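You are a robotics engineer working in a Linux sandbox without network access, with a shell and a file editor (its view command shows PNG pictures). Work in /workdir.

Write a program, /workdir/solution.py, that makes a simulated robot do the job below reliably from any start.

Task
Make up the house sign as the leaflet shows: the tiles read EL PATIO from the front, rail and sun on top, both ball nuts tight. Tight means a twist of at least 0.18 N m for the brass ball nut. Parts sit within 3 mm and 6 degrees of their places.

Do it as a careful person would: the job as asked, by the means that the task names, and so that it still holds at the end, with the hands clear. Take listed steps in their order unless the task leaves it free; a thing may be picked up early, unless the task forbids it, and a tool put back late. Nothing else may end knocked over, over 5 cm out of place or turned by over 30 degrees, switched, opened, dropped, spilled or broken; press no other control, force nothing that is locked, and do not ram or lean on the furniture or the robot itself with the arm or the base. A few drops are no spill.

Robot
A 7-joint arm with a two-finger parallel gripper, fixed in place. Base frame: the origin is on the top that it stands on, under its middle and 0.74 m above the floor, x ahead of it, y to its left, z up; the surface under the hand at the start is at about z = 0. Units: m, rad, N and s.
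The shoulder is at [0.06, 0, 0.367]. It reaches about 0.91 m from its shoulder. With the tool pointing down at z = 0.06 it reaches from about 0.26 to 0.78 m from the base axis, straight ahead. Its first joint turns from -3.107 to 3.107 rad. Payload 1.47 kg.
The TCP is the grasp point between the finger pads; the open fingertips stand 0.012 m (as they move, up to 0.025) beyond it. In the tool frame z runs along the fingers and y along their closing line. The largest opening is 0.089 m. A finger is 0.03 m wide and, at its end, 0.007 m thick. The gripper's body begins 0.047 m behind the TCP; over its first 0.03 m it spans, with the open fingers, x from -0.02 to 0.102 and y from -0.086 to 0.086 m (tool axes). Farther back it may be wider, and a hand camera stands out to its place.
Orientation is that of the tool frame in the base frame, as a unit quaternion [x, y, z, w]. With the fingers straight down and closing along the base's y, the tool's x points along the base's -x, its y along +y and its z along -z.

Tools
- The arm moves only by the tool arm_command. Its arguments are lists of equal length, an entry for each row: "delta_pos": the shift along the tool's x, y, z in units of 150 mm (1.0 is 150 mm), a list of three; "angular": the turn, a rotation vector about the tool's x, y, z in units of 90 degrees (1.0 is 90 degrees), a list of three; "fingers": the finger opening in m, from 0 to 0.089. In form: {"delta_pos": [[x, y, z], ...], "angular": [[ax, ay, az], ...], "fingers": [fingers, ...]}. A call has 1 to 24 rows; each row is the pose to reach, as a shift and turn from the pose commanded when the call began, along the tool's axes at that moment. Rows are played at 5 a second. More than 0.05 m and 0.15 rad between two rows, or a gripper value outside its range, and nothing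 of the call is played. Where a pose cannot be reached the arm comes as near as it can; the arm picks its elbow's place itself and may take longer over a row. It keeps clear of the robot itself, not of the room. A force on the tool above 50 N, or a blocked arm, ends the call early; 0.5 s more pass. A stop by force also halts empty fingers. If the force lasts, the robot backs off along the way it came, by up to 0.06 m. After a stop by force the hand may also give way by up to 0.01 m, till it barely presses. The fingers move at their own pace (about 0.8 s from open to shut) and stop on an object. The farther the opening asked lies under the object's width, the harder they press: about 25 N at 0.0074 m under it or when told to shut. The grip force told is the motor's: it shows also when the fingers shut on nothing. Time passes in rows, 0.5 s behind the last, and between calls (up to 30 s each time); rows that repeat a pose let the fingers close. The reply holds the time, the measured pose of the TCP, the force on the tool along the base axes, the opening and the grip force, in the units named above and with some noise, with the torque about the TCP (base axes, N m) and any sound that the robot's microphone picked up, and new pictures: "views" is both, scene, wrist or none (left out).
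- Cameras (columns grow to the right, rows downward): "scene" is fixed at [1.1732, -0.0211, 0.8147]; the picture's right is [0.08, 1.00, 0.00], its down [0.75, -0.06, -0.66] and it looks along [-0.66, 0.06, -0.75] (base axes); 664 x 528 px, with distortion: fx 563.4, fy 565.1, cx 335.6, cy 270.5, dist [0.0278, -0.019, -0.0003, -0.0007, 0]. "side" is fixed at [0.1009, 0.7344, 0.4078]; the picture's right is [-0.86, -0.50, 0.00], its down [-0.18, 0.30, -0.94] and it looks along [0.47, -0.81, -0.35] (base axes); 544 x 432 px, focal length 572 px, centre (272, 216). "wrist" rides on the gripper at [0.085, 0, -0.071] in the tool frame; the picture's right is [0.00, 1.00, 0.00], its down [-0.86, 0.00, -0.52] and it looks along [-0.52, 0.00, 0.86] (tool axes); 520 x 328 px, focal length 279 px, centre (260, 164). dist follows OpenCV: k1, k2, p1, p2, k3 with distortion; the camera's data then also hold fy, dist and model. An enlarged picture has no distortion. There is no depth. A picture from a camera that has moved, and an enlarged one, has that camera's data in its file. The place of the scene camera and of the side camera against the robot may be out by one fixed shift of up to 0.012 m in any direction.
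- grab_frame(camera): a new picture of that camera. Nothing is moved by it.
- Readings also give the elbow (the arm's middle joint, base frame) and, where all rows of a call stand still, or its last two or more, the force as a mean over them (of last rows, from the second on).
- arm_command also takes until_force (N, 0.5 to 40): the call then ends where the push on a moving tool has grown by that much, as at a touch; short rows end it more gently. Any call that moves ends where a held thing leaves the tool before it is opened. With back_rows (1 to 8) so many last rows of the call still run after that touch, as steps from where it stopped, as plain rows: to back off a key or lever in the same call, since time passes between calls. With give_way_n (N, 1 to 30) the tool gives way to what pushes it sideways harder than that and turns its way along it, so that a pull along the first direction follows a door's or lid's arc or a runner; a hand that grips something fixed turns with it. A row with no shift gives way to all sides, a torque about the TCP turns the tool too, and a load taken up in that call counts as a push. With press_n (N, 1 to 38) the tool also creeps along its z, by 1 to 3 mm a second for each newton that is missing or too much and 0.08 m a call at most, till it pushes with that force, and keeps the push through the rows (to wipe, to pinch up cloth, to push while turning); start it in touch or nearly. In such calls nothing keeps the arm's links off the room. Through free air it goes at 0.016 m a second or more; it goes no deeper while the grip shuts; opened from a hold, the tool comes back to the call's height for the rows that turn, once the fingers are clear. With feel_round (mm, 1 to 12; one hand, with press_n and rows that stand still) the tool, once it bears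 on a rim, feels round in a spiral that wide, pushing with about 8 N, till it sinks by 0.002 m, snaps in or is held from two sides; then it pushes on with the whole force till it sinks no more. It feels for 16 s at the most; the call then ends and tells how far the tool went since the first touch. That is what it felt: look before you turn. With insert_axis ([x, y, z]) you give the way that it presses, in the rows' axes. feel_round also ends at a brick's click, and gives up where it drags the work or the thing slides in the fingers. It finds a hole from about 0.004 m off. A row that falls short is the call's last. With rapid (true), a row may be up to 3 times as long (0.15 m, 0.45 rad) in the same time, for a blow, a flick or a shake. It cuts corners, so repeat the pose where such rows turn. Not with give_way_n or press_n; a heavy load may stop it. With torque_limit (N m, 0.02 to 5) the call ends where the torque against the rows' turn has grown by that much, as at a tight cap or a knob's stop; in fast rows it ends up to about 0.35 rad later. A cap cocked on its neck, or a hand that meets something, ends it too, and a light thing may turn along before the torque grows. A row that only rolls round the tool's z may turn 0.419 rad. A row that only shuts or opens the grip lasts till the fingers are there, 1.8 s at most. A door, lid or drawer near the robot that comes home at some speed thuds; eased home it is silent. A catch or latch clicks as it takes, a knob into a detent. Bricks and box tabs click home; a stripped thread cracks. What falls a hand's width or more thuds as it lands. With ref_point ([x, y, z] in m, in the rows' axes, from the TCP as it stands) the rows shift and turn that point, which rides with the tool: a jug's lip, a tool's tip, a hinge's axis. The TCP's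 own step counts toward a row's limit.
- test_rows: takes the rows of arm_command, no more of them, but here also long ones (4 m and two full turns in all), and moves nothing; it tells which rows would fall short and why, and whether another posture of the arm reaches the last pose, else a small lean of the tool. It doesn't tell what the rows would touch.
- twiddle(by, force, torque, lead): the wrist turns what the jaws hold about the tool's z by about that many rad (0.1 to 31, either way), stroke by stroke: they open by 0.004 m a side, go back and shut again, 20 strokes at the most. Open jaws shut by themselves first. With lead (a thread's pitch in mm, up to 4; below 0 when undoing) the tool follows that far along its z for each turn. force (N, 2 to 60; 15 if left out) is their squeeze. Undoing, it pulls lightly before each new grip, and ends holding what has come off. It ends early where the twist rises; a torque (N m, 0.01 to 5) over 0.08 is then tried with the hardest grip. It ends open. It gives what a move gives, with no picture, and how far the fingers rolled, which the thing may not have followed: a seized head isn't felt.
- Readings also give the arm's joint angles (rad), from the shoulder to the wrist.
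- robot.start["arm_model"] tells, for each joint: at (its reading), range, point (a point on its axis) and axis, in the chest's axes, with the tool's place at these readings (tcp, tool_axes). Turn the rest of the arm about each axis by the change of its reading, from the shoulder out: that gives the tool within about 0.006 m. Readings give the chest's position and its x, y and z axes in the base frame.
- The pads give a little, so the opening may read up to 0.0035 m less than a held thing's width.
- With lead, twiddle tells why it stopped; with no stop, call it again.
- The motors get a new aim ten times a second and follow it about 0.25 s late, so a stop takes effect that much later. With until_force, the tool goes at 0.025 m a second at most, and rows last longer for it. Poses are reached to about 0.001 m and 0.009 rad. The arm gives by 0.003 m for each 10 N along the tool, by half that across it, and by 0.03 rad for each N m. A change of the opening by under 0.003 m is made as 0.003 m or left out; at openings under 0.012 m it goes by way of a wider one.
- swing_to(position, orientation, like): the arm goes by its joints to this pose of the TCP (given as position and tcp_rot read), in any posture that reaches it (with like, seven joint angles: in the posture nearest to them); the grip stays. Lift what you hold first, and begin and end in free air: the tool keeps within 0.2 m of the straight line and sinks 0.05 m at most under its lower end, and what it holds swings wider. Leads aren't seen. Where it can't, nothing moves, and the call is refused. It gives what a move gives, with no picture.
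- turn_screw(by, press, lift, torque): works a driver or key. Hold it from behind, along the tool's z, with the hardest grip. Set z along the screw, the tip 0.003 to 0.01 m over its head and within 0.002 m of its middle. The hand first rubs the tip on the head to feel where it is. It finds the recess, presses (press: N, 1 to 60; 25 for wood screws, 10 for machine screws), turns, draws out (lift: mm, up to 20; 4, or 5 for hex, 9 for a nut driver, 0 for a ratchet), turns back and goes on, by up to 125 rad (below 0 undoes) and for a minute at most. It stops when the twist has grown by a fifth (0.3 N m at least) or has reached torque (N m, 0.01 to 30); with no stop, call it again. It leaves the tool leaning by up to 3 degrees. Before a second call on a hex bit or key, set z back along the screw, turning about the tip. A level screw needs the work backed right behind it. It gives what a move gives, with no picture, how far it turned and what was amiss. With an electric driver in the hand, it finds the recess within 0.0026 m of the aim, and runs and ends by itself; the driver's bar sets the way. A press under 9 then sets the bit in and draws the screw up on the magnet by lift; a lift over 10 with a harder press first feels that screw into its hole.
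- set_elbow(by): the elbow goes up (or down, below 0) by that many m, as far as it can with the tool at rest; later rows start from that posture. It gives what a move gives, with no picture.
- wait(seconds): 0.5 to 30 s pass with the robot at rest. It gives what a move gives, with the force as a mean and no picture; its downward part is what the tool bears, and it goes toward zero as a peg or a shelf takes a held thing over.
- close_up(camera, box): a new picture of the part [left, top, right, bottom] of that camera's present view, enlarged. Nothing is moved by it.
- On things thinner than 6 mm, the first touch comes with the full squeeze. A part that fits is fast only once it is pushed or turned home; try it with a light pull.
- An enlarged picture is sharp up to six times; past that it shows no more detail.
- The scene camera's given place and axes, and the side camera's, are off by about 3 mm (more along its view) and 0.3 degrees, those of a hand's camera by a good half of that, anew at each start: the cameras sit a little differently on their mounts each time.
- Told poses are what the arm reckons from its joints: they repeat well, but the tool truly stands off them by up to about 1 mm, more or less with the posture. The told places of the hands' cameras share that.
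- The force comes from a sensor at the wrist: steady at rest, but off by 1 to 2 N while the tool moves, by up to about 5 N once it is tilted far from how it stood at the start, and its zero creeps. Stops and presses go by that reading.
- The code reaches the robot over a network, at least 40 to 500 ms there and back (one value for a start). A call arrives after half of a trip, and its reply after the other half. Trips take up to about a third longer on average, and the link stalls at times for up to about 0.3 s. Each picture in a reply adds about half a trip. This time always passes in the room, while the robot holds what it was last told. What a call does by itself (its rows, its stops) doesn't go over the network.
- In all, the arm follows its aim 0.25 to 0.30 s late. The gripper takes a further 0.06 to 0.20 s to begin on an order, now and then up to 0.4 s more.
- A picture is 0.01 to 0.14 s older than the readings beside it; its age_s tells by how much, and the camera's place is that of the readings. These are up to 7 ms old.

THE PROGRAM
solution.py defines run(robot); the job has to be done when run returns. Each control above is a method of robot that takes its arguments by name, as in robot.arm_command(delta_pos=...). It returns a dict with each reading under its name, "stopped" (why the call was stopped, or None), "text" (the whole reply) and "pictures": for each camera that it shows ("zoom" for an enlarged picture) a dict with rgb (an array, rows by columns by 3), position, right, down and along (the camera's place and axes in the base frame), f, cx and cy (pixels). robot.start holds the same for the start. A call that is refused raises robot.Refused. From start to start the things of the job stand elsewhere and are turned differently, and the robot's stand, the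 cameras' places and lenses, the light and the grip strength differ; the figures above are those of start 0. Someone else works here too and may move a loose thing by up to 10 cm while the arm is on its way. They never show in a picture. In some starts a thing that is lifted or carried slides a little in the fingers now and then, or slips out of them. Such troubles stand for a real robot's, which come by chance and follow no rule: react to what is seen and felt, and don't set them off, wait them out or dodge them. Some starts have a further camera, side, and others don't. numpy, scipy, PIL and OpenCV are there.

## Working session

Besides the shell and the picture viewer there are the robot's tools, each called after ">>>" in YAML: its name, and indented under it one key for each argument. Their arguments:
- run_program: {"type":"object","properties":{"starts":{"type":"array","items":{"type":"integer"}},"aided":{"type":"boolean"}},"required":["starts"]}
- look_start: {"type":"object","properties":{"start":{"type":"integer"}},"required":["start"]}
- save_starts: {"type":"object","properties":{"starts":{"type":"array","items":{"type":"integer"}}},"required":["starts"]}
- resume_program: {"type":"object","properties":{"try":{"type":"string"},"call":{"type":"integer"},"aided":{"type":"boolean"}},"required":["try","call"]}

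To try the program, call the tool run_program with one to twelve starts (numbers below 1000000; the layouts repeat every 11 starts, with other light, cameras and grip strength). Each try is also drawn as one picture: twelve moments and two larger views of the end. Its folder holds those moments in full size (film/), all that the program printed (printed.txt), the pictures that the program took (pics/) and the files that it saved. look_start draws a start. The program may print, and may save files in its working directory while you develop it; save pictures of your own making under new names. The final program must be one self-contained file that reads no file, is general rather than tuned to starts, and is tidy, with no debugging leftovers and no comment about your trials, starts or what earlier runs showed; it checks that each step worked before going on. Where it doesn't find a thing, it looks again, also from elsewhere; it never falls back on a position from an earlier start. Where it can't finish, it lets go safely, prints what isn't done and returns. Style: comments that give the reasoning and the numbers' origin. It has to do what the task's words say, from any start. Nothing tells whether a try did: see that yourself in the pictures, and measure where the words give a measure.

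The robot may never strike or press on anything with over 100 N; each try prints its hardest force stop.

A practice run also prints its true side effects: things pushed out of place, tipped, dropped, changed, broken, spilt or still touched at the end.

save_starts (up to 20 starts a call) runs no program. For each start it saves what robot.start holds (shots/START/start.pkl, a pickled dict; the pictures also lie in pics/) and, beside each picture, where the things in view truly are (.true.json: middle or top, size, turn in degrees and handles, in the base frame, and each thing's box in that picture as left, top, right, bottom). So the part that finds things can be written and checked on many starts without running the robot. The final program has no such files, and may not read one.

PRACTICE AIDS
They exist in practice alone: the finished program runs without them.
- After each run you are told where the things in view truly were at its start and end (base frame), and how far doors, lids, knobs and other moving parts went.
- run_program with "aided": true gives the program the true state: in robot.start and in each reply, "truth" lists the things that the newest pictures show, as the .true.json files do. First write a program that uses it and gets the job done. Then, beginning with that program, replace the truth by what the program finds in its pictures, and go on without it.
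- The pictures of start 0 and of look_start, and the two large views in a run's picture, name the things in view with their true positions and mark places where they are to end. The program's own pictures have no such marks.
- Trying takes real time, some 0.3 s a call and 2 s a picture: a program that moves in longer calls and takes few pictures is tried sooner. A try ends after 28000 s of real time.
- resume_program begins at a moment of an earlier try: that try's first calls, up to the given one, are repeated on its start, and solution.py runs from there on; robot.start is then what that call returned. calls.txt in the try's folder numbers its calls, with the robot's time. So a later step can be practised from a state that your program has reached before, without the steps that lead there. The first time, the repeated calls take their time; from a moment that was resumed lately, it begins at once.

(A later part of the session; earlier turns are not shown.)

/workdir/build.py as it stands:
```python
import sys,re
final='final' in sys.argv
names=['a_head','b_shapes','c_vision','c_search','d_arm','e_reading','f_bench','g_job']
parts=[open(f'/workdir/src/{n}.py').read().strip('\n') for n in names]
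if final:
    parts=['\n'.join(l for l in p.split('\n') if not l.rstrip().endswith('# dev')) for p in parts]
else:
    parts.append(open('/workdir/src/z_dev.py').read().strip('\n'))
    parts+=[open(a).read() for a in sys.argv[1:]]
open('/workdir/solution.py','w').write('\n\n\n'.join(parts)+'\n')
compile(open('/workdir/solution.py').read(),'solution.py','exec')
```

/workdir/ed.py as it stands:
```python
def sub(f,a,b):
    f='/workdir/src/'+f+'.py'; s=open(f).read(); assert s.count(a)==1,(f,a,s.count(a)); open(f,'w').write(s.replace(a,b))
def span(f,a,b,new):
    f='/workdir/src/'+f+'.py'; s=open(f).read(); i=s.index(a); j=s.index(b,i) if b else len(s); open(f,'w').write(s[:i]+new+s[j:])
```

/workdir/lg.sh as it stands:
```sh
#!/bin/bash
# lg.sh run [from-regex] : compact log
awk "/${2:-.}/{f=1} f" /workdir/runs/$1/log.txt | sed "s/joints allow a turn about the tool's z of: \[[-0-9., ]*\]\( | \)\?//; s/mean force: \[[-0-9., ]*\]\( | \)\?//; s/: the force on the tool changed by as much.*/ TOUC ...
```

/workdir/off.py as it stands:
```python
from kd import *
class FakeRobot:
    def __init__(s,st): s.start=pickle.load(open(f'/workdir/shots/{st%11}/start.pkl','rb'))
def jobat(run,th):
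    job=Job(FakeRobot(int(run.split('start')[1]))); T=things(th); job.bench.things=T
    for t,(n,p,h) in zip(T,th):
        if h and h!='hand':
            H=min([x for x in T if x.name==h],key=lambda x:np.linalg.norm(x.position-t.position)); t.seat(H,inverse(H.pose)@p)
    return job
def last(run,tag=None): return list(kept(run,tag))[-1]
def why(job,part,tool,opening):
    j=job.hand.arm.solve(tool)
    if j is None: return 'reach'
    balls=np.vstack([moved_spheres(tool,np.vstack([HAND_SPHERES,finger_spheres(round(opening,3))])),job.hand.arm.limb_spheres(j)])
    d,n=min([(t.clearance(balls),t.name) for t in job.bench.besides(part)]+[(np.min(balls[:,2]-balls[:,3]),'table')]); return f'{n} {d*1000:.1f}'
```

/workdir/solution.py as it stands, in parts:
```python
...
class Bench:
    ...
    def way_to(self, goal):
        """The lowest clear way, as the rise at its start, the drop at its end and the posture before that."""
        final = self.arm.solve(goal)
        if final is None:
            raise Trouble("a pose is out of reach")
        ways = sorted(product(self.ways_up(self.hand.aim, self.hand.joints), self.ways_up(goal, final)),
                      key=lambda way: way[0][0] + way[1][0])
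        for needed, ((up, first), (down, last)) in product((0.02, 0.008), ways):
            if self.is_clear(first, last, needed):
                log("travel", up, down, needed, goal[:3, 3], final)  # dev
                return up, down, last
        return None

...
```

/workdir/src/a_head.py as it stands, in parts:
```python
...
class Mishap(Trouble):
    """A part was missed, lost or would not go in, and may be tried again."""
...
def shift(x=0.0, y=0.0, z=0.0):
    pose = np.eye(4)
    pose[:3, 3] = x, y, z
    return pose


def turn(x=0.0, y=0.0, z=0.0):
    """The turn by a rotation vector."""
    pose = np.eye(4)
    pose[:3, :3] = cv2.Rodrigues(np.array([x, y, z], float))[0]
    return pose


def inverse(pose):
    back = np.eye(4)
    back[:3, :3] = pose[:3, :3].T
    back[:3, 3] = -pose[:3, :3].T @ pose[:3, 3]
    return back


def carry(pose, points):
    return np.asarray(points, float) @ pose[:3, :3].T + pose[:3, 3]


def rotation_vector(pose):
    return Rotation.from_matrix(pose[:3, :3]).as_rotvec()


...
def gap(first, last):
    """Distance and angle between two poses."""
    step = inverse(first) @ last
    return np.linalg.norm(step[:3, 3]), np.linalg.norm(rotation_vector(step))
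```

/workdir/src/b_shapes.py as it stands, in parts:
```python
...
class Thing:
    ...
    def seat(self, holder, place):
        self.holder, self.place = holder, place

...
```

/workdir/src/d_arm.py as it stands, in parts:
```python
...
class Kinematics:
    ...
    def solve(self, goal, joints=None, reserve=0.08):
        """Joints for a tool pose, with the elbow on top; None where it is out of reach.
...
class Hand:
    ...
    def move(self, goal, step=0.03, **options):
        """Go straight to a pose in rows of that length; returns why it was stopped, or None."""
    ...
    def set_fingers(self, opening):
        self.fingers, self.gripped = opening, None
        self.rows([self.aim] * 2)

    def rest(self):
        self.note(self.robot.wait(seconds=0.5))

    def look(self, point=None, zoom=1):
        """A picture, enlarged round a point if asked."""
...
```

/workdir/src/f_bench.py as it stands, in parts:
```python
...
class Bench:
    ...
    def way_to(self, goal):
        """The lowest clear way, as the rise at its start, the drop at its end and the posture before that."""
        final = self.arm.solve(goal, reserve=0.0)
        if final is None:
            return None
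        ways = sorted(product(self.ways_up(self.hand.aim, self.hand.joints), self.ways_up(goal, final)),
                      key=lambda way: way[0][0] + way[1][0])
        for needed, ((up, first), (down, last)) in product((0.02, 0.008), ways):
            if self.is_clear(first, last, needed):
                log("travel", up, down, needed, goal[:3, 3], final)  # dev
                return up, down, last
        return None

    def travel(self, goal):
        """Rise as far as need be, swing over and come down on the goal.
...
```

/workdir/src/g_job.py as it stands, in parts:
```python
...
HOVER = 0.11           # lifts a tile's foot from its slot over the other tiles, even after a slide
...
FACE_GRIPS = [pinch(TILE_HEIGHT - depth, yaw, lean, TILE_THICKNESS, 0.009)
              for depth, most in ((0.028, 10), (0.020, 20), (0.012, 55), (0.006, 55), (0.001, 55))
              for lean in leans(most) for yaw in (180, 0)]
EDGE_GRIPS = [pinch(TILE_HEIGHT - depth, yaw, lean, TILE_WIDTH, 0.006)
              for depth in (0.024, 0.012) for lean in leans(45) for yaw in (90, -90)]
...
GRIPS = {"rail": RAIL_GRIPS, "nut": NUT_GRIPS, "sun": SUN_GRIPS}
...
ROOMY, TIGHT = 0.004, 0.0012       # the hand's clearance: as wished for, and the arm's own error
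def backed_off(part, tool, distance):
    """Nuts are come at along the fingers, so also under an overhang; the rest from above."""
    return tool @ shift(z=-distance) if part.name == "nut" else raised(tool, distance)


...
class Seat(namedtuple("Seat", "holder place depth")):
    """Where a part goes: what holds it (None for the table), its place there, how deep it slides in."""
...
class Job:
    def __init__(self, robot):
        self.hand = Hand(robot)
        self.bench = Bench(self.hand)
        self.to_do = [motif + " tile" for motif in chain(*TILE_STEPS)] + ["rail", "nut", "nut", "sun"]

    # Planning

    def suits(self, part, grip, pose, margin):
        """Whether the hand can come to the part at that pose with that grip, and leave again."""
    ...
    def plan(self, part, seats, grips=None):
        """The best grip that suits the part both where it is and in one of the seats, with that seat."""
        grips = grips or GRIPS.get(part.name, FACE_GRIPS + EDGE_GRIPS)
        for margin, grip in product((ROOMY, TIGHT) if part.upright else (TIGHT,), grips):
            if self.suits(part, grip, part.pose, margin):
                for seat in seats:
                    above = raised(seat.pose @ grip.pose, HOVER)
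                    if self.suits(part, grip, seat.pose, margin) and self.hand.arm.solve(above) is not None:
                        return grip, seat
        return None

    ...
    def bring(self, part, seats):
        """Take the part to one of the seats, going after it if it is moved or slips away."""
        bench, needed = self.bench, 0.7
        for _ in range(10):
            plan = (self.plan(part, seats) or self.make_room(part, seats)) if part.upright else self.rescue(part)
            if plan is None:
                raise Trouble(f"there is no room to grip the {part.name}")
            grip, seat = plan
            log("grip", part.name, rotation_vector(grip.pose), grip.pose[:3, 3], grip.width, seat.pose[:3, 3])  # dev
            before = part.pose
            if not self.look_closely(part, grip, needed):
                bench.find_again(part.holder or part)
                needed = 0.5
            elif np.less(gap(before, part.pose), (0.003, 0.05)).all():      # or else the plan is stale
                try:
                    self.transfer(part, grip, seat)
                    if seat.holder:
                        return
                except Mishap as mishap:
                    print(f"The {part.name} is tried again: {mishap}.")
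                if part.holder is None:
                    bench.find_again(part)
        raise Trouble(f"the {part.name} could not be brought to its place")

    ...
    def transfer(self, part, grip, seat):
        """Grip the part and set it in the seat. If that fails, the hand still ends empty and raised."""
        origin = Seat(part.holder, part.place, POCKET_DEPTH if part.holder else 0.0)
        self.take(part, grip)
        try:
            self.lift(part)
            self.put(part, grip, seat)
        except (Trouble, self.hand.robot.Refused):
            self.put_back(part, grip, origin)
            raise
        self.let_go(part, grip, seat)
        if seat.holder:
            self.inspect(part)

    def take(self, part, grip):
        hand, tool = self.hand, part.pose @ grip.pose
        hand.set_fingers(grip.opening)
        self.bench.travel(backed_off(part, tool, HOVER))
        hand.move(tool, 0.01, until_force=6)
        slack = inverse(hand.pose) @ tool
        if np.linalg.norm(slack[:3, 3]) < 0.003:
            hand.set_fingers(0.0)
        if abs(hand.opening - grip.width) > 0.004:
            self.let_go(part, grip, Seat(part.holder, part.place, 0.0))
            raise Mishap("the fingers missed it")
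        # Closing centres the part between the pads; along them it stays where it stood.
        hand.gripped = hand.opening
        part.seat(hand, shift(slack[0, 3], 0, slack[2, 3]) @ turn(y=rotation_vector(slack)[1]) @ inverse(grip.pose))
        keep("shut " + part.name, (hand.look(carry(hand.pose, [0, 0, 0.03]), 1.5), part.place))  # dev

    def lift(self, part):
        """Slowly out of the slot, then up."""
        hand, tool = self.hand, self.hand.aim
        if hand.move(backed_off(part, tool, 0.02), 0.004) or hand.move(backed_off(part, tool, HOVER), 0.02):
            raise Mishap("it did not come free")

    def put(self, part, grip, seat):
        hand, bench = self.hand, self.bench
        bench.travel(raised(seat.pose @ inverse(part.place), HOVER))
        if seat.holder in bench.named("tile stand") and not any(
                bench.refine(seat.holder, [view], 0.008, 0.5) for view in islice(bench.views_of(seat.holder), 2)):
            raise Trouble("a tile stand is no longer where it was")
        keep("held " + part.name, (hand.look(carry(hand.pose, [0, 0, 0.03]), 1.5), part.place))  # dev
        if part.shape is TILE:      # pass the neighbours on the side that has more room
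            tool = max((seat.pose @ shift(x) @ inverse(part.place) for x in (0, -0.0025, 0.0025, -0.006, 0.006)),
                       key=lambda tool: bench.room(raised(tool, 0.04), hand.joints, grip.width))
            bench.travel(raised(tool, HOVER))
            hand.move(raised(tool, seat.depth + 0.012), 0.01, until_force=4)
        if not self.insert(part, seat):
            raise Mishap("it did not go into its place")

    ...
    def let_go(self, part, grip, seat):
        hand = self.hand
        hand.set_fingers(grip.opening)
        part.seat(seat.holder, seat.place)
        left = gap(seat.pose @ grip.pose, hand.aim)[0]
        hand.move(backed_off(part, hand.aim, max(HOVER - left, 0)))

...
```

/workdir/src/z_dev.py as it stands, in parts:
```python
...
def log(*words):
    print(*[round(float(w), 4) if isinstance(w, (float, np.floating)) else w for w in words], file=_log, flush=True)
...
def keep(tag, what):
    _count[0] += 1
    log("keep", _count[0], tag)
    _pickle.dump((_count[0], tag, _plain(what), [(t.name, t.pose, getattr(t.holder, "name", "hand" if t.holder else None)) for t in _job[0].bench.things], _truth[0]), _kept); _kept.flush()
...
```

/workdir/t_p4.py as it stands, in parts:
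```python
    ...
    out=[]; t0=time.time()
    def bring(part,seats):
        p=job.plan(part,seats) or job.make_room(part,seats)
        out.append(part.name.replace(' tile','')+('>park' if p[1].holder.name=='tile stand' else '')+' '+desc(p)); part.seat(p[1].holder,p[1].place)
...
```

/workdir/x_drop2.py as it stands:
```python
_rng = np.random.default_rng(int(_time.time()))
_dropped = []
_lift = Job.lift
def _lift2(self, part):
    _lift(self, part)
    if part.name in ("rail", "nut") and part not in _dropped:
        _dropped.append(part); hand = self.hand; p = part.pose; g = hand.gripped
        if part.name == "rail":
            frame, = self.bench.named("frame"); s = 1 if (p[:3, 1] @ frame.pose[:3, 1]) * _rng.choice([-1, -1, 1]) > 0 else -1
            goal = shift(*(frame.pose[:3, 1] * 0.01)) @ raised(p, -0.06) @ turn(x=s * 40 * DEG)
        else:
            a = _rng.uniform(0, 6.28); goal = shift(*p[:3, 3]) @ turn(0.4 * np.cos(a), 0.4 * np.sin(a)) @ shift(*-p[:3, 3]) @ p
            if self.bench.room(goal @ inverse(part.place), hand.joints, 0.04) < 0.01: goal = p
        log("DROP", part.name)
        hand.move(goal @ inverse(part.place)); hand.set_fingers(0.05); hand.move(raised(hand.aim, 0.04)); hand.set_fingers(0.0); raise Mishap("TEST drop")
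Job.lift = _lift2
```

```bash
cd /workdir && python3 - <<'E'
from ed import *
sub('f_bench','''        final = self.arm.solve(goal, reserve=0.0)
        if final is None:
            return None
''','''        final = self.arm.solve(goal)
        if final is None:
            final = self.arm.solve(goal, reserve=0.0)
        if final is None:
            return None
''')
sub('g_job','''            elif np.less(gap(before, part.pose), (0.003, 0.05)).all():      # or else the plan is stale''','''            elif self.suits(part, grip, part.pose, TIGHT):      # or else the plan is stale''')
sub('g_job','''            before = part.pose
''','')
E
sed -i "s/^    def bring(part,seats):/    b.first_solids=solids_of(b.things[1:])\n    def bring(part,seats):/" t_p4.py; export OMP_NUM_THREADS=1 OPENBLAS_NUM_THREADS=1; (python3 t_p4.py 018_start5{0,1,2,3,4} > /tmp/a &  python3 t_p4.py 018_start5{5,6,7,8,9} 018_start60 > /tmp/b; wait); cat /tmp/a /tmp/b
```

```text
start50 13 lemon 0/47, E 0/47, L 15/55, flower 5/47, P 0/47, A 5/47, T 10/47, I 5/47, O 0/47, lemon 15/55, rail 0/16, nut 0/19, nut -20/20, sun -20/38
start51 12 lemon 0/47, E 0/47, L 20/55, flower 0/47, P 0/47, A 5/47, T 0/47, I 0/47, O 0/47, lemon 5/47, rail 0/16, nut 0/19, nut -20/20, sun 0/32
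start52 18 lemon 0/47, E 0/47, L 5/47, flower 30/63, P 0/47, A 0/47, T 20/63, I 0/47, O -10/55, lemon 0/47, rail 0/16, nut -10/31, nut -20/20, sun -20/38
start53 10 lemon 0/47, E 0/47, L 25/63, flower 15/55, P 0/47, A 15/55, T 5/47, I 0/47, O 0/47, lemon 10/55, rail 0/16, nut 0/19, nut -10/19, sun 0/32
start54 4 lemon 0/47, E 0/47, L 25/63, flower 10/47, P 0/47, A 10/47, T 0/47, I 0/47, O 0/47, lemon 15/55, rail 0/16, nut 0/19, nut 0/19, sun -10/32
start55 7 lemon 0/47, E 0/47, L 25/63, flower 0/47, P 5/55, A 15/55, T 0/47, I 0/47, O 0/47, lemon 10/55, rail 0/16, nut 0/19, nut -10/19, sun 0/32
start56 11 lemon 0/47, E 0/47, L 5/47, flower 0/47, P 0/47, A 0/47, T 0/47, I 0/47, O 0/47, lemon 0/47, rail 0/16, nut 0/19, nut -20/20, sun 0/32
start57 21 lemon 0/47, E 0/47, L 20/55, flower 0/47, P 0/47, A 10/47, T 0/47, O E0/63, I 0/47, lemon 10/55, rail 0/16, nut 0/19, nut 20/31, sun 0/32
start58 22 lemon 0/47, E 0/47, L 10/47, flower 0/47, P 0/47, A 0/47, T 0/47, I 0/47, O 10/55, lemon 0/47, rail 0/16, nut 0/19, nut -30/31, sun 0/32
start59 46 lemon 0/47, A>park 35/63, L E30/51, E 0/47, flower 20/63, P 0/47, A 0/47, T 20/63, I 0/47, O 20/55, lemon 0/47, rail 0/16, nut 0/19, nut -30/26, sun 0/32
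start60 49 lemon 0/47, A>park -50/69, L E30/51, E 0/47, flower 5/47, P 5/47, A 0/47, T 0/47, I 5/63, O 25/63, lemon 5/47, rail 0/16, nut 0/19, nut -10/25, sun 0/32
```

```bash
cd /workdir && for s in 50 53 57; do ./lg.sh 018_start$s 'grip rail' 200 | grep -v TEXT | grep -A4 -m1 "until_force': 6" | sed 's/ q \[.*\]//' | cut -c1-150; done
```

```text
  [324] arm_c t532.4 n11 {'until_force': 6} [0.5644, -0.0252, 0.0286] F [0.7, 0.3, -0.4] M [-0.06, 0.1, 0.01] o 0.042 
  [325] arm_c t533.9 n2  [0.5639, -0.0257, 0.0288] F [0.9, 0.2, -0.4] M [-0.12, 0.04, -0.06] o 0.022 
  [328] arm_c t536.9 n5  [0.5642, -0.0255, 0.0488] F [0.6, 0.1, -4.7] M [-0.03, 0.09, 0.01] o 0.022 
  [329] arm_c t538.7 n5  [0.5637, -0.0256, 0.1384] F [0.9, -0.1, -4.8] M [-0.01, 0.13, 0.01] o 0.022 
travel 0.0 0.0 0.02 [ 0.4801 -0.1266  0.2276] [-0.2937  0.0389  0.0005  2.3026  0.0029  0.8039  0.4895]
  [361] arm_c t564.6 n11 {'until_force': 6} [0.5751, 0.063, 0.0283] F [-0.6, -0.1, -0.2] M [0.03, -0.05, 0.0] o 0.0417 
  [362] arm_c t566.0 n2  [0.5752, 0.0627, 0.0294] F [-0.9, 1.9, 1.7] M [-0.01, -0.07, -0.11] o 0.0219 
  [365] arm_c t568.7 n5  [0.5753, 0.0627, 0.0485] F [-0.5, -0.2, -4.6] M [0.06, -0.03, -0.01] o 0.0219 
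  [366] arm_c t570.3 n5  [0.575, 0.0622, 0.1382] F [-0.2, -0.1, -4.6] M [0.03, -0.03, 0.01] o 0.0219 
travel 0.0 0.0 0.02 [ 0.5164 -0.0919  0.2273] [-0.1999  0.1206  0.0005  2.2011  0.0033  0.8234  0.5836]
  [357] arm_c t607.6 n11 {'until_force': 6} [0.63, 0.0652, 0.0287] F [0.3, 0.1, 0.0] M [-0.01, 0.05, 0.0] o 0.0416 
  [358] arm_c t609.1 n2  [0.6299, 0.0653, 0.0288] F [-0.1, 0.5, 0.8] M [0.03, 0.07, 0.05] o 0.022 
  [361] arm_c t612.3 n5  [0.6297, 0.0651, 0.0485] F [0.4, -0.1, -4.3] M [0.01, 0.06, 0.0] o 0.022 
  [362] arm_c t614.1 n5  [0.6299, 0.0652, 0.1395] F [0.2, 0.5, -3.9] M [-0.07, 0.03, -0.01] o 0.022 
travel 0.0 0.0 0.02 [ 0.5513 -0.0575  0.2277] [-0.1175  0.2056  0.0006  2.0879  0.0025  0.8506  0.6666]
```

```bash
cd /workdir && python3 - <<'E'
from ed import *
span('g_job','    def take(self, part, grip):','    def put(self, part, grip, seat):','''    def take(self, part, grip):
        """Close the fingers on the part; returns the torque on the hand just before that."""
        hand, tool = self.hand, part.pose @ grip.pose
        hand.set_fingers(grip.opening)
        self.bench.travel(backed_off(part, tool, HOVER))
        touched = hand.move(tool, 0.01, until_force=6)
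        hand.rest()
        slack, unloaded = inverse(hand.pose) @ tool, hand.torque
        if np.linalg.norm(slack[:3, 3]) < 0.003:
            hand.set_fingers(0.0)
        elif not touched:
            self.out_of_reach.append(grip)
        if abs(hand.opening - grip.width) > 0.004:
            self.let_go(part, grip, Seat(part.holder, part.place, 0.0))
            raise Mishap("the fingers missed it")
        # Closing centres the part between the pads; along them it stays where it stood.
        hand.gripped = hand.opening
        part.seat(hand, shift(slack[0, 3], 0, slack[2, 3]) @ turn(y=rotation_vector(slack)[1]) @ inverse(grip.pose))
        keep("shut " + part.name, (hand.look(carry(hand.pose, [0, 0, 0.03]), 1.5), part.place))  # dev
        return unloaded

    def lift(self, part, unloaded):
        """Slowly out of the slot, then up."""
        hand, tool = self.hand, self.hand.aim
        stopped = hand.move(backed_off(part, tool, 0.02), 0.004)
        hand.rest()
        log("torque", part.name, hand.torque - unloaded)  # dev
        if np.linalg.norm((hand.torque - unloaded)[:2]) > 0.15:      # the rail's 4.3 N, 35 mm off its middle
            raise Mishap("it hangs askew")
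        if stopped or hand.move(backed_off(part, tool, HOVER), 0.02):
            raise Mishap("it did not come free")

''')
sub('g_job','''        self.take(part, grip)
        try:
            self.lift(part)
''','''        unloaded = self.take(part, grip)
        try:
            self.lift(part, unloaded)
''')
sub('g_job','''        grips = grips or GRIPS.get(part.name, FACE_GRIPS + EDGE_GRIPS)
''','''        grips = [grip for grip in grips or GRIPS.get(part.name, FACE_GRIPS + EDGE_GRIPS)
                 if all(grip is not other for other in self.out_of_reach)]
''')
sub('g_job','''        bench, needed = self.bench, 0.7
''','''        bench, needed, self.out_of_reach = self.bench, 0.7, []
''')
sub('g_job','''["rail", "nut", "nut", "sun"]
''','''["rail", "nut", "nut", "sun"]
        self.out_of_reach = []         # grips on the present part that the arm fell short of
''')
E
sed -i 's/def _lift2(self, part):/def _lift2(self, part, u):/; s/    _lift(self, part)/    _lift(self, part, u)/' x_drop.py x_drop2.py
cat > x_askew.py <<'E'
_n = []
_lc = Job.look_closely
def _lc2(self, part, grip, needed):
    ok = _lc(self, part, grip, needed)
    if ok and part.name == "rail" and len(_n) < 3:
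        _n.append(1); d = (0.085, -0.05, 0.025)[len(_n) - 1]; part.place = part.place @ shift(d); log("ASKEW", d)
    return ok
Job.look_closely = _lc2
def _no_tiles(self, frame):
    self.to_do = self.to_do[10:]
Job.set_tiles = _no_tiles
Job.read_sign = lambda self, frame: None
Job.set_nuts = lambda self, frame: None
Bench.read_tiles = lambda self, wanted: None
E
python3 build.py x_askew.py
```

```text
(no output)
```

>>> run_program:
  starts: [2,10]
  aided: true

```text
start 2: the program ran to its end; ended at 310 s after 179 calls; force stops 0; side effects: none; picture: runs/023_start2/film.png
truly, at the start (base frame, m): lemon tile middle [0.749, -0.301, 0.05], turned 152.0 degrees; letter e tile middle [0.301, 0.284, 0.05], turned 126.0 degrees; letter l tile middle [0.814, -0.234, 0.05], turned 152.0 degrees; flower tile middle [0.243, 0.211, 0.05], turned 126.0 degrees; letter p tile middle [0.36, 0.204, 0.05], turned 126.0 degrees; letter a tile middle [0.77, -0.21, 0.05], turned 152.0 degrees; letter t tile middle [0.273, 0.171, 0.05], turned 126.0 degrees; letter i tile middle [0.705, -0.277, 0.05], turned 152.0 degrees; letter o tile middle [0.726, -0.186, 0.05], turned 152.0 degrees; lemon tile middle [0.331, 0.244, 0.05], turned 126.0 degrees; top rail middle [0.63, 0.066, 0.016], turned 140.0 degrees; sun crest middle [0.416, -0.038, 0.044], turned 152.0 degrees; brass ball nut middle [0.564, -0.379, 0.022], turned 172.0 degrees; brass ball nut middle [0.381, 0.081, 0.022], turned 138.0 degrees; house sign leaflet middle [0.285, -0.247, 0.133], turned 137.0 degrees
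truly, at the end (base frame, m): lemon tile middle [0.749, -0.301, 0.05], turned 152.0 degrees; letter e tile middle [0.301, 0.284, 0.05], turned 126.0 degrees; letter l tile middle [0.814, -0.234, 0.05], turned 152.0 degrees; flower tile middle [0.243, 0.211, 0.05], turned 126.0 degrees; letter p tile middle [0.36, 0.204, 0.05], turned 126.0 degrees; letter a tile middle [0.77, -0.21, 0.05], turned 152.0 degrees; letter t tile middle [0.273, 0.171, 0.05], turned 126.0 degrees; letter i tile middle [0.705, -0.277, 0.05], turned 152.0 degrees; letter o tile middle [0.726, -0.186, 0.05], turned 152.0 degrees; lemon tile middle [0.331, 0.244, 0.05], turned 126.0 degrees; top rail middle [0.551, -0.056, 0.105], turned 135.0 degrees; sun crest middle [0.551, -0.056, 0.139], turned 135.0 degrees; brass ball nut middle [0.564, -0.379, 0.022], turned 172.0 degrees; brass ball nut middle [0.381, 0.081, 0.022], turned 138.0 degrees; crest stand middle [0.416, -0.038, 0.013], turned 152.0 degrees; house sign leaflet middle [0.285, -0.247, 0.133], turned 137.0 degrees
The rail is tried again: it hangs askew.
The rail is tried again: it hangs askew.
The rail is tried again: it did not go into its place.
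The sign is made up.
real 213 cpu 21 calls 179

start 10: the program ran to its end; ended at 324 s after 195 calls; force stops 0; side effects: none; picture: runs/023_start10/film.png
truly, at the start (base frame, m): lemon tile middle [0.751, -0.325, 0.05], turned 151.0 degrees; letter e tile middle [0.246, 0.235, 0.05], turned 158.0 degrees; letter l tile middle [0.816, -0.259, 0.05], turned 151.0 degrees; flower tile middle [0.235, 0.143, 0.05], turned 158.0 degrees; letter p tile middle [0.339, 0.198, 0.05], turned 158.0 degrees; letter a tile middle [0.773, -0.235, 0.05], turned 151.0 degrees; letter t tile middle [0.282, 0.124, 0.05], turned 158.0 degrees; letter i tile middle [0.707, -0.301, 0.05], turned 151.0 degrees; letter o tile middle [0.729, -0.21, 0.05], turned 151.0 degrees; lemon tile middle [0.292, 0.217, 0.05], turned 158.0 degrees; top rail middle [0.68, -0.043, 0.016], turned -46.0 degrees; sun crest middle [0.254, -0.085, 0.044], turned 135.0 degrees; brass ball nut middle [0.538, -0.341, 0.022], turned 118.0 degrees; brass ball nut middle [0.333, -0.024, 0.022], turned 153.0 degrees; crest stand middle [0.254, -0.085, 0.013], turned 135.0 degrees; tile stand middle [0.275, 0.175, 0.013], turned 158.0 degrees
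truly, at the end (base frame, m): lemon tile middle [0.751, -0.325, 0.05], turned 151.0 degrees; letter e tile middle [0.246, 0.235, 0.05], turned 158.0 degrees; letter l tile middle [0.816, -0.259, 0.05], turned 151.0 degrees; flower tile middle [0.235, 0.143, 0.05], turned 158.0 degrees; letter p tile middle [0.339, 0.198, 0.05], turned 158.0 degrees; letter a tile middle [0.773, -0.235, 0.05], turned 151.0 degrees; letter t tile middle [0.282, 0.124, 0.05], turned 158.0 degrees; letter i tile middle [0.707, -0.301, 0.05], turned 151.0 degrees; letter o tile middle [0.729, -0.21, 0.05], turned 151.0 degrees; lemon tile middle [0.292, 0.217, 0.05], turned 158.0 degrees; top rail middle [0.516, -0.091, 0.105], turned -45.0 degrees; sun crest middle [0.516, -0.091, 0.139], turned 135.0 degrees; brass ball nut middle [0.538, -0.341, 0.022], turned 118.0 degrees; brass ball nut middle [0.333, -0.024, 0.022], turned 153.0 degrees; house sign leaflet middle [0.349, -0.357, 0.133], turned 137.0 degrees; crest stand middle [0.254, -0.085, 0.013], turned 135.0 degrees
The rail is tried again: it hangs askew.
The rail is tried again: it hangs askew.
The rail is tried again: it did not go into its place.
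The sign is made up.
real 225 cpu 23 calls 195
```

```bash
cd /workdir && ls && wc -l src/* && grep -h '^torque' runs/023_*/log.txt | head -80
```

```text
bak
build.py
cstat.py
dev.py
e1.py
e2.py
e3.py
e4.py
ed.py
kd.py
kin.py
lg.sh
m_all.py
m_frame.py
m_orth.py
mont.py
off.py
pics
runs
shots
solution.py
src
start0
t_L.py
t_L2.py
t_a.py
t_ag.py
t_cal.py
t_g.py
t_hand.py
t_hand2.py
t_held.py
t_in.py
t_leaf.py
t_leaf2.py
t_lie.py
t_moved.py
t_mv.py
t_nut.py
t_nut2.py
t_p1.py
t_p2.py
t_p3.py
t_p4.py
t_screw.py
t_screw2.py
t_search.py
t_st.py
t_st2.py
t_tr.py
t_v1.py
t_w.py
t_way.py
t_x.py
x_askew.py
x_corner.py
x_drop.py
x_drop2.py
x_rest.py
x_spare.py
x_t.py
xlib.py
   96 src/a_head.py
  182 src/b_shapes.py
   21 src/b_shapes0.py
   89 src/c_search.py
  229 src/c_vision.py
  161 src/d_arm.py
   37 src/e_reading.py
  331 src/f_bench.py
  456 src/g_job.py
   73 src/z_dev.py
 1675 total
torque rail [ 0.15  0.14 -0.01]
torque rail [-0.15 -0.15 -0.01]
torque rail [0.02 0.1  0.  ]
torque rail [ 0.02 -0.04 -0.01]
torque sun [ 0.01 -0.02 -0.01]
torque rail [0.15 0.22 0.  ]
torque rail [-0.15 -0.16 -0.01]
torque rail [ 0.05  0.07 -0.01]
torque rail [-0.04  0.    0.  ]
torque sun [-0.05  0.    0.01]
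```

```bash
cd /workdir && mkdir -p bak/src_023 && cp src/* bak/src_023/ 2>/dev/null; cat src/a_head* src/b_shapes*
```

```text
"""Make up the house sign: ten tiles, the top rail, two ball nuts and the sun.

The hand camera finds every part by fitting the outline of a simple solid model to
its pictures. Each part is measured again just before it is gripped, set down by touch
and then looked at in its place. Lengths are in m, angles in rad.
"""
from collections import namedtuple
from contextlib import suppress
from functools import lru_cache
from itertools import chain, islice, product

import cv2
import numpy as np
from scipy.optimize import linear_sum_assignment
from scipy.spatial.transform import Rotation

UP = np.array([0.0, 0.0, 1.0])
DEG = np.pi / 180


class Trouble(Exception):
    """A step did not work; the text says which."""


class Mishap(Trouble):
    """A part was missed, lost or would not go in, and may be tried again."""


# --------------------------------------------------------------------------------------
# Poses, as 4 x 4 matrices
# --------------------------------------------------------------------------------------

def shift(x=0.0, y=0.0, z=0.0):
    pose = np.eye(4)
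    pose[:3, 3] = x, y, z
    return pose


def turn(x=0.0, y=0.0, z=0.0):
    """The turn by a rotation vector."""
    pose = np.eye(4)
    pose[:3, :3] = cv2.Rodrigues(np.array([x, y, z], float))[0]
    return pose


def inverse(pose):
    back = np.eye(4)
    back[:3, :3] = pose[:3, :3].T
    back[:3, 3] = -pose[:3, :3].T @ pose[:3, 3]
    return back


def carry(pose, points):
    return np.asarray(points, float) @ pose[:3, :3].T + pose[:3, 3]


def rotation_vector(pose):
    return Rotation.from_matrix(pose[:3, :3]).as_rotvec()


def heading(pose):
    return np.arctan2(pose[1, 0], pose[0, 0])


def wrapped(angle):
    return (angle + np.pi) % (2 * np.pi) - np.pi


def on_table(x, y, yaw=0.0):
    return shift(x, y) @ turn(z=yaw)


HALF_TURN = turn(z=np.pi)


def raised(pose, height):
    return shift(z=height) @ pose


def pointing_down(yaw, lean=0.0, roll=0.0):
    """The tool with its x (the camera's side) toward yaw; a lean swings the fingers that way, a roll sideways."""
    return turn(z=yaw) @ turn(x=np.pi) @ turn(y=lean) @ turn(x=roll)


def between(first, last, share):
    pose = first @ turn(*share * rotation_vector(inverse(first) @ last))
    pose[:3, 3] = first[:3, 3] + share * (last[:3, 3] - first[:3, 3])
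    return pose


def gap(first, last):
    """Distance and angle between two poses."""
    step = inverse(first) @ last
    return np.linalg.norm(step[:3, 3]), np.linalg.norm(rotation_vector(step))


# --------------------------------------------------------------------------------------
# Shapes. A solid is the convex hull of its vertices; a shape is a list of solids about the
# middle of the thing's underside, x along the lettering and y toward the back.
# The sizes were measured on enlarged pictures of the parts.
# --------------------------------------------------------------------------------------

def box(x, y, z):
    """Corners of a box; each argument is a range, or half a width about zero."""
    ranges = [(-side, side) if np.isscalar(side) else sorted(side) for side in (x, y, z)]
    return np.array(np.meshgrid(*ranges, indexing="ij"), float).reshape(3, -1).T


def about(middle, half):
    return middle - half, middle + half


def cylinder(radius, z, x=0.0):
    angles = np.arange(32) * np.pi / 16
    return np.array([[x + radius * np.cos(a), radius * np.sin(a), height]
                     for height in z for a in angles])


def ball(radius, z):
    heights = np.linspace(-1, 1, 500)
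    angles = np.arange(500) * 2.39996          # the golden angle spreads the points evenly
    rings = np.sqrt(1 - heights ** 2)
    return radius * np.column_stack([rings * np.cos(angles), rings * np.sin(angles), heights]) + z * UP


def placed(pose, solids):
    return [carry(pose, solid) for solid in solids]


TILE_WIDTH, TILE_THICKNESS, TILE_HEIGHT = 0.035, 0.008, 0.075
TILE = [box(TILE_WIDTH / 2, TILE_THICKNESS / 2, (0, TILE_HEIGHT))]
TILE_TOP = [box(TILE_WIDTH / 2, TILE_THICKNESS / 2, about(TILE_HEIGHT, 0))]

POSTS = (-0.204, 0.204)
POST_TOP, STUD_TOP = 0.089, 0.122
POCKET_DEPTH = 0.014       # of the frame's pockets, the stands' slots and the sun's socket alike
POCKETS = [shift((place - 4.5) * 0.0382, 0, 0.022) for place in range(10)]
FRAME = [box(0.2118, 0.0096, (0.012, 0.022)), box(0.195, 0.0096, (0.022, 0.036))]
FRAME += [box(about(x, 0.0137), 0.0447, (0, 0.012)) for x in (-0.150, 0.150)]
FRAME += [box(about(x, 0.0068), 0.0068, (0.022, POST_TOP)) for x in POSTS]
FRAME += [cylinder(0.0028, (POST_TOP, 0.105), x) for x in POSTS]
SCREW_HEADS = [cylinder(0.004, (0.0125, 0.013), x) + [0, y, 0] for x in (-0.150, 0.150) for y in (-0.032, 0.032)]
THREADS = [cylinder(0.003, (0.105, STUD_TOP), x) for x in POSTS]

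SLOTS = [shift(x, -0.045, 0.012) for x in (-0.05, 0, 0.05)]
SLOTS += [shift(x, 0.045, 0.012) for x in (-0.025, 0.025)]
TILE_STAND = [box(0.0776, 0.0626, (0, 0.012)), box(0.074, about(-0.045, 0.0096), (0.012, 0.026)),
              box(0.049, about(0.045, 0.0096), (0.012, 0.026))]

RAIL_WIDTH, RAIL_HEIGHT, SOCKET_LENGTH = 0.022, 0.018, 0.029
SOCKET = shift(z=RAIL_HEIGHT)
RAIL = [box(0.194, RAIL_WIDTH / 2, (0, RAIL_HEIGHT)), box(SOCKET_LENGTH / 2, 0.0076, (RAIL_HEIGHT, 0.032))]
RAIL += [cylinder(RAIL_WIDTH / 2, (0, RAIL_HEIGHT), x) for x in POSTS]
RAIL_LYING = shift(z=RAIL_WIDTH / 2) @ turn(x=np.pi / 2) @ shift(z=-RAIL_HEIGHT / 2)
# On its edge, the rail rights itself from up to 42 degrees, where its middle is over that edge.
RAIL_SET_UP = [shift(y=-RAIL_WIDTH / 2) @ turn(x=tilt * DEG) @ shift(y=RAIL_WIDTH / 2) for tilt in (0, 15, 30)]

BALL_RADIUS, BALL_MIDDLE = 0.014, 0.029
NUT = [ball(BALL_RADIUS, BALL_MIDDLE), cylinder(0.0108, (0, 0.016))]
NUT_AS_SEEN = [ball(0.0133, BALL_MIDDLE), NUT[1]]      # the ball's rim mirrors the table
NUT_LYING = shift(z=BALL_RADIUS) @ turn(y=83 * DEG) @ shift(z=-BALL_MIDDLE)      # on ball and collar

SUN_THICKNESS, SUN_MIDDLE = 0.006, 0.036
SUN_SLOT = shift(z=0.012)
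SUN_STAND = [box(0.0294, 0.0248, (0, 0.012)), box(0.0166, 0.0096, (0.012, 0.026))]
SUN_RAY = np.vstack([box(0.0035, 0.0022, (0.014, 0.014)), box(0.001, 0.0022, (0.027, 0.027))])
SUN = [box(0.010, SUN_THICKNESS / 2, (0, 0.024)),
       carry(shift(z=SUN_MIDDLE) @ turn(x=np.pi / 2), cylinder(0.015, about(0, SUN_THICKNESS / 2)))]
SUN += [carry(shift(z=SUN_MIDDLE) @ turn(y=step * 30 * DEG), SUN_RAY) for step in range(-4, 5)]

# The leaflet is a board that leans back on a prop; for clearance it is taken as stairs.
LEAFLET_FOOT, LEAFLET_TOP, LEAFLET_HEIGHT = -0.0965, 0.057, 0.265
LEAFLET_BOARD = [np.vstack([box(0.21, about(LEAFLET_FOOT, 0.001), (0, 0)),
                            box(0.21, about(LEAFLET_TOP, 0.001), (LEAFLET_HEIGHT, LEAFLET_HEIGHT))])]
LEAFLET = [box(0.215, (LEAFLET_FOOT + (LEAFLET_TOP - LEAFLET_FOOT) * step / 12, 0.1),
               (0, LEAFLET_HEIGHT * (step + 1) / 12)) for step in range(12)]

# The robot's own plinth, its round foot, its column and the mast beside it, in the base frame.
# The plinth ends at x = 0.138, and the robot will not bring its hand within 3 mm of it.
PLINTH = [box((-0.16, 0.141), (-0.135, 0.219), (0.067, 0.10)), box(0.113, 0.07, (0, 0.07)), box(0.09, 0.113, (0, 0.07)),
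          box(about(0.06, 0.062), 0.062, (0.10, 0.42)), box((-0.10, 0.02), (0.10, 0.20), (0.10, 0.9))]

FULLY_OPEN = 0.089


def finger_tip(opening):
    """How far the tips stand beyond the TCP: they swing on 55 mm links, from 12 to 25 mm."""
    return np.sqrt(0.055 ** 2 - (opening / 2 - 0.009) ** 2) - 0.030


def finger_shape(opening):
    """Pads, their backings, knuckles and links, in the tool frame."""
    half, tip = opening / 2, finger_tip(opening)
    parts = [box(0.015, (half, half + 0.0068), (tip - 0.040, tip)),
             box(0.0078, (half + 0.0068, half + 0.0132), (tip - 0.040, tip - 0.007)),
             box(0.014, (half + 0.003, half + 0.022), (tip - 0.055, tip - 0.036)),
             box(0.014, (0.008, min(half + 0.05, 0.086)), (-0.075, tip - 0.054))]
    return parts + [part * [1, -1, 1] for part in parts]


# The gripper's body in three widths, the box on its back, the camera and its bracket.
HAND = [box(0.026, 0.053, (-0.085, -0.047)), box(0.034, 0.053, (-0.125, -0.085)),
        box(0.041, 0.058, (-0.19, -0.125)), box((-0.06, -0.03), 0.018, (-0.125, -0.075)),
        box((0.068, 0.108), 0.017, (-0.10, -0.056)), box((0.035, 0.08), 0.008, (-0.13, -0.085))]

AMPLE = 0.03       # wider gaps than this are not told apart


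def spheres(shape, largest=0.012):
    """Rows of x, y, z and radius: spheres that fill the boxes round the solids, and their corners."""
    rows = []
    for solid in shape:
        low, high = solid.min(axis=0), solid.max(axis=0)
        rows.append(np.column_stack([box(*zip(low, high)), np.zeros(8)]))
        radius = min(largest, (high - low).min() / 2)
        counts = np.ceil((high - low - 2 * radius) / (1.3 * radius) - 1e-6).astype(int) + 1
        lines = map(np.linspace, low + radius, high - radius, counts)
        rows.append(np.array(np.meshgrid(*lines, radius)).reshape(4, -1).T)
    return np.vstack(rows)


@lru_cache(maxsize=None)
def finger_spheres(opening):
    return spheres(finger_shape(opening))


class Thing:
    """Something on the table. One that sits in a holder, or in the hand, follows that holder."""

    def __init__(self, name, shape, place, holder=None):
        self.name, self.shape, self.spheres = name, shape, spheres(shape)
        self.seat(holder, place)
        low, high = (np.array([end(solid, axis=0) for solid in shape]) for end in (np.min, np.max))
        self.middles, self.halves = (low + high) / 2, (high - low) / 2
        self.bounds = low.min(axis=0), high.max(axis=0)

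    def seat(self, holder, place):
        self.holder, self.place = holder, place

    @property
    def pose(self):
        return self.holder.pose @ self.place if self.holder else self.place

    @property
    def position(self):
        return self.pose[:3, 3]

    @property
    def middle(self):
        return carry(self.pose, np.mean(self.bounds, axis=0))

    @property
    def upright(self):
        return self.pose[2, 2] > 0.7

    @property
    def solids(self):
        return placed(self.pose, self.shape)

    def clearance(self, balls):
        """The least gap between spheres and the boxes round the solids, up to AMPLE."""
        local, reach = carry(inverse(self.pose), balls[:, :3]), balls[:, 3:] + AMPLE
        near = np.all((local > self.bounds[0] - reach) & (local < self.bounds[1] + reach), axis=1)
        beyond = np.abs(local[near, None] - self.middles) - self.halves
        gaps = np.linalg.norm(np.maximum(beyond, 0), axis=2) + np.minimum(beyond.max(axis=2), 0)
        return np.min(gaps - balls[near, 3:], initial=AMPLE)


def solids_of(things):
    return [solid for thing in things for solid in thing.solids]


def clearance(balls, things):
    return min(thing.clearance(balls) for thing in things)


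def moved_spheres(pose, balls):
    return np.column_stack([carry(pose, balls[:, :3]), balls[:, 3]])
def box(x, y, z):
    """Corners of a box; each argument is a range, or half a width about zero."""
    ranges = [(-side, side) if np.isscalar(side) else side for side in (x, y, z)]
    return np.array(np.meshgrid(*ranges, indexing="ij"), float).reshape(3, -1).T


def cylinder(radius, z, x=0.0, y=0.0):
    angles = np.arange(32) * np.pi / 16
    return np.array([[x + radius * np.cos(a), y + radius * np.sin(a), height]
                     for height in z for a in angles])


def ball(radius, z):
    heights = np.linspace(-1, 1, 500)
    angles = np.arange(500) * 2.39996          # the golden angle spreads the points evenly
    rings = np.sqrt(1 - heights ** 2)
    return radius * np.column_stack([rings * np.cos(angles), rings * np.sin(angles), heights]) + z * UP


def placed(pose, solids):
    return [carry(pose, solid) for solid in solids]
```

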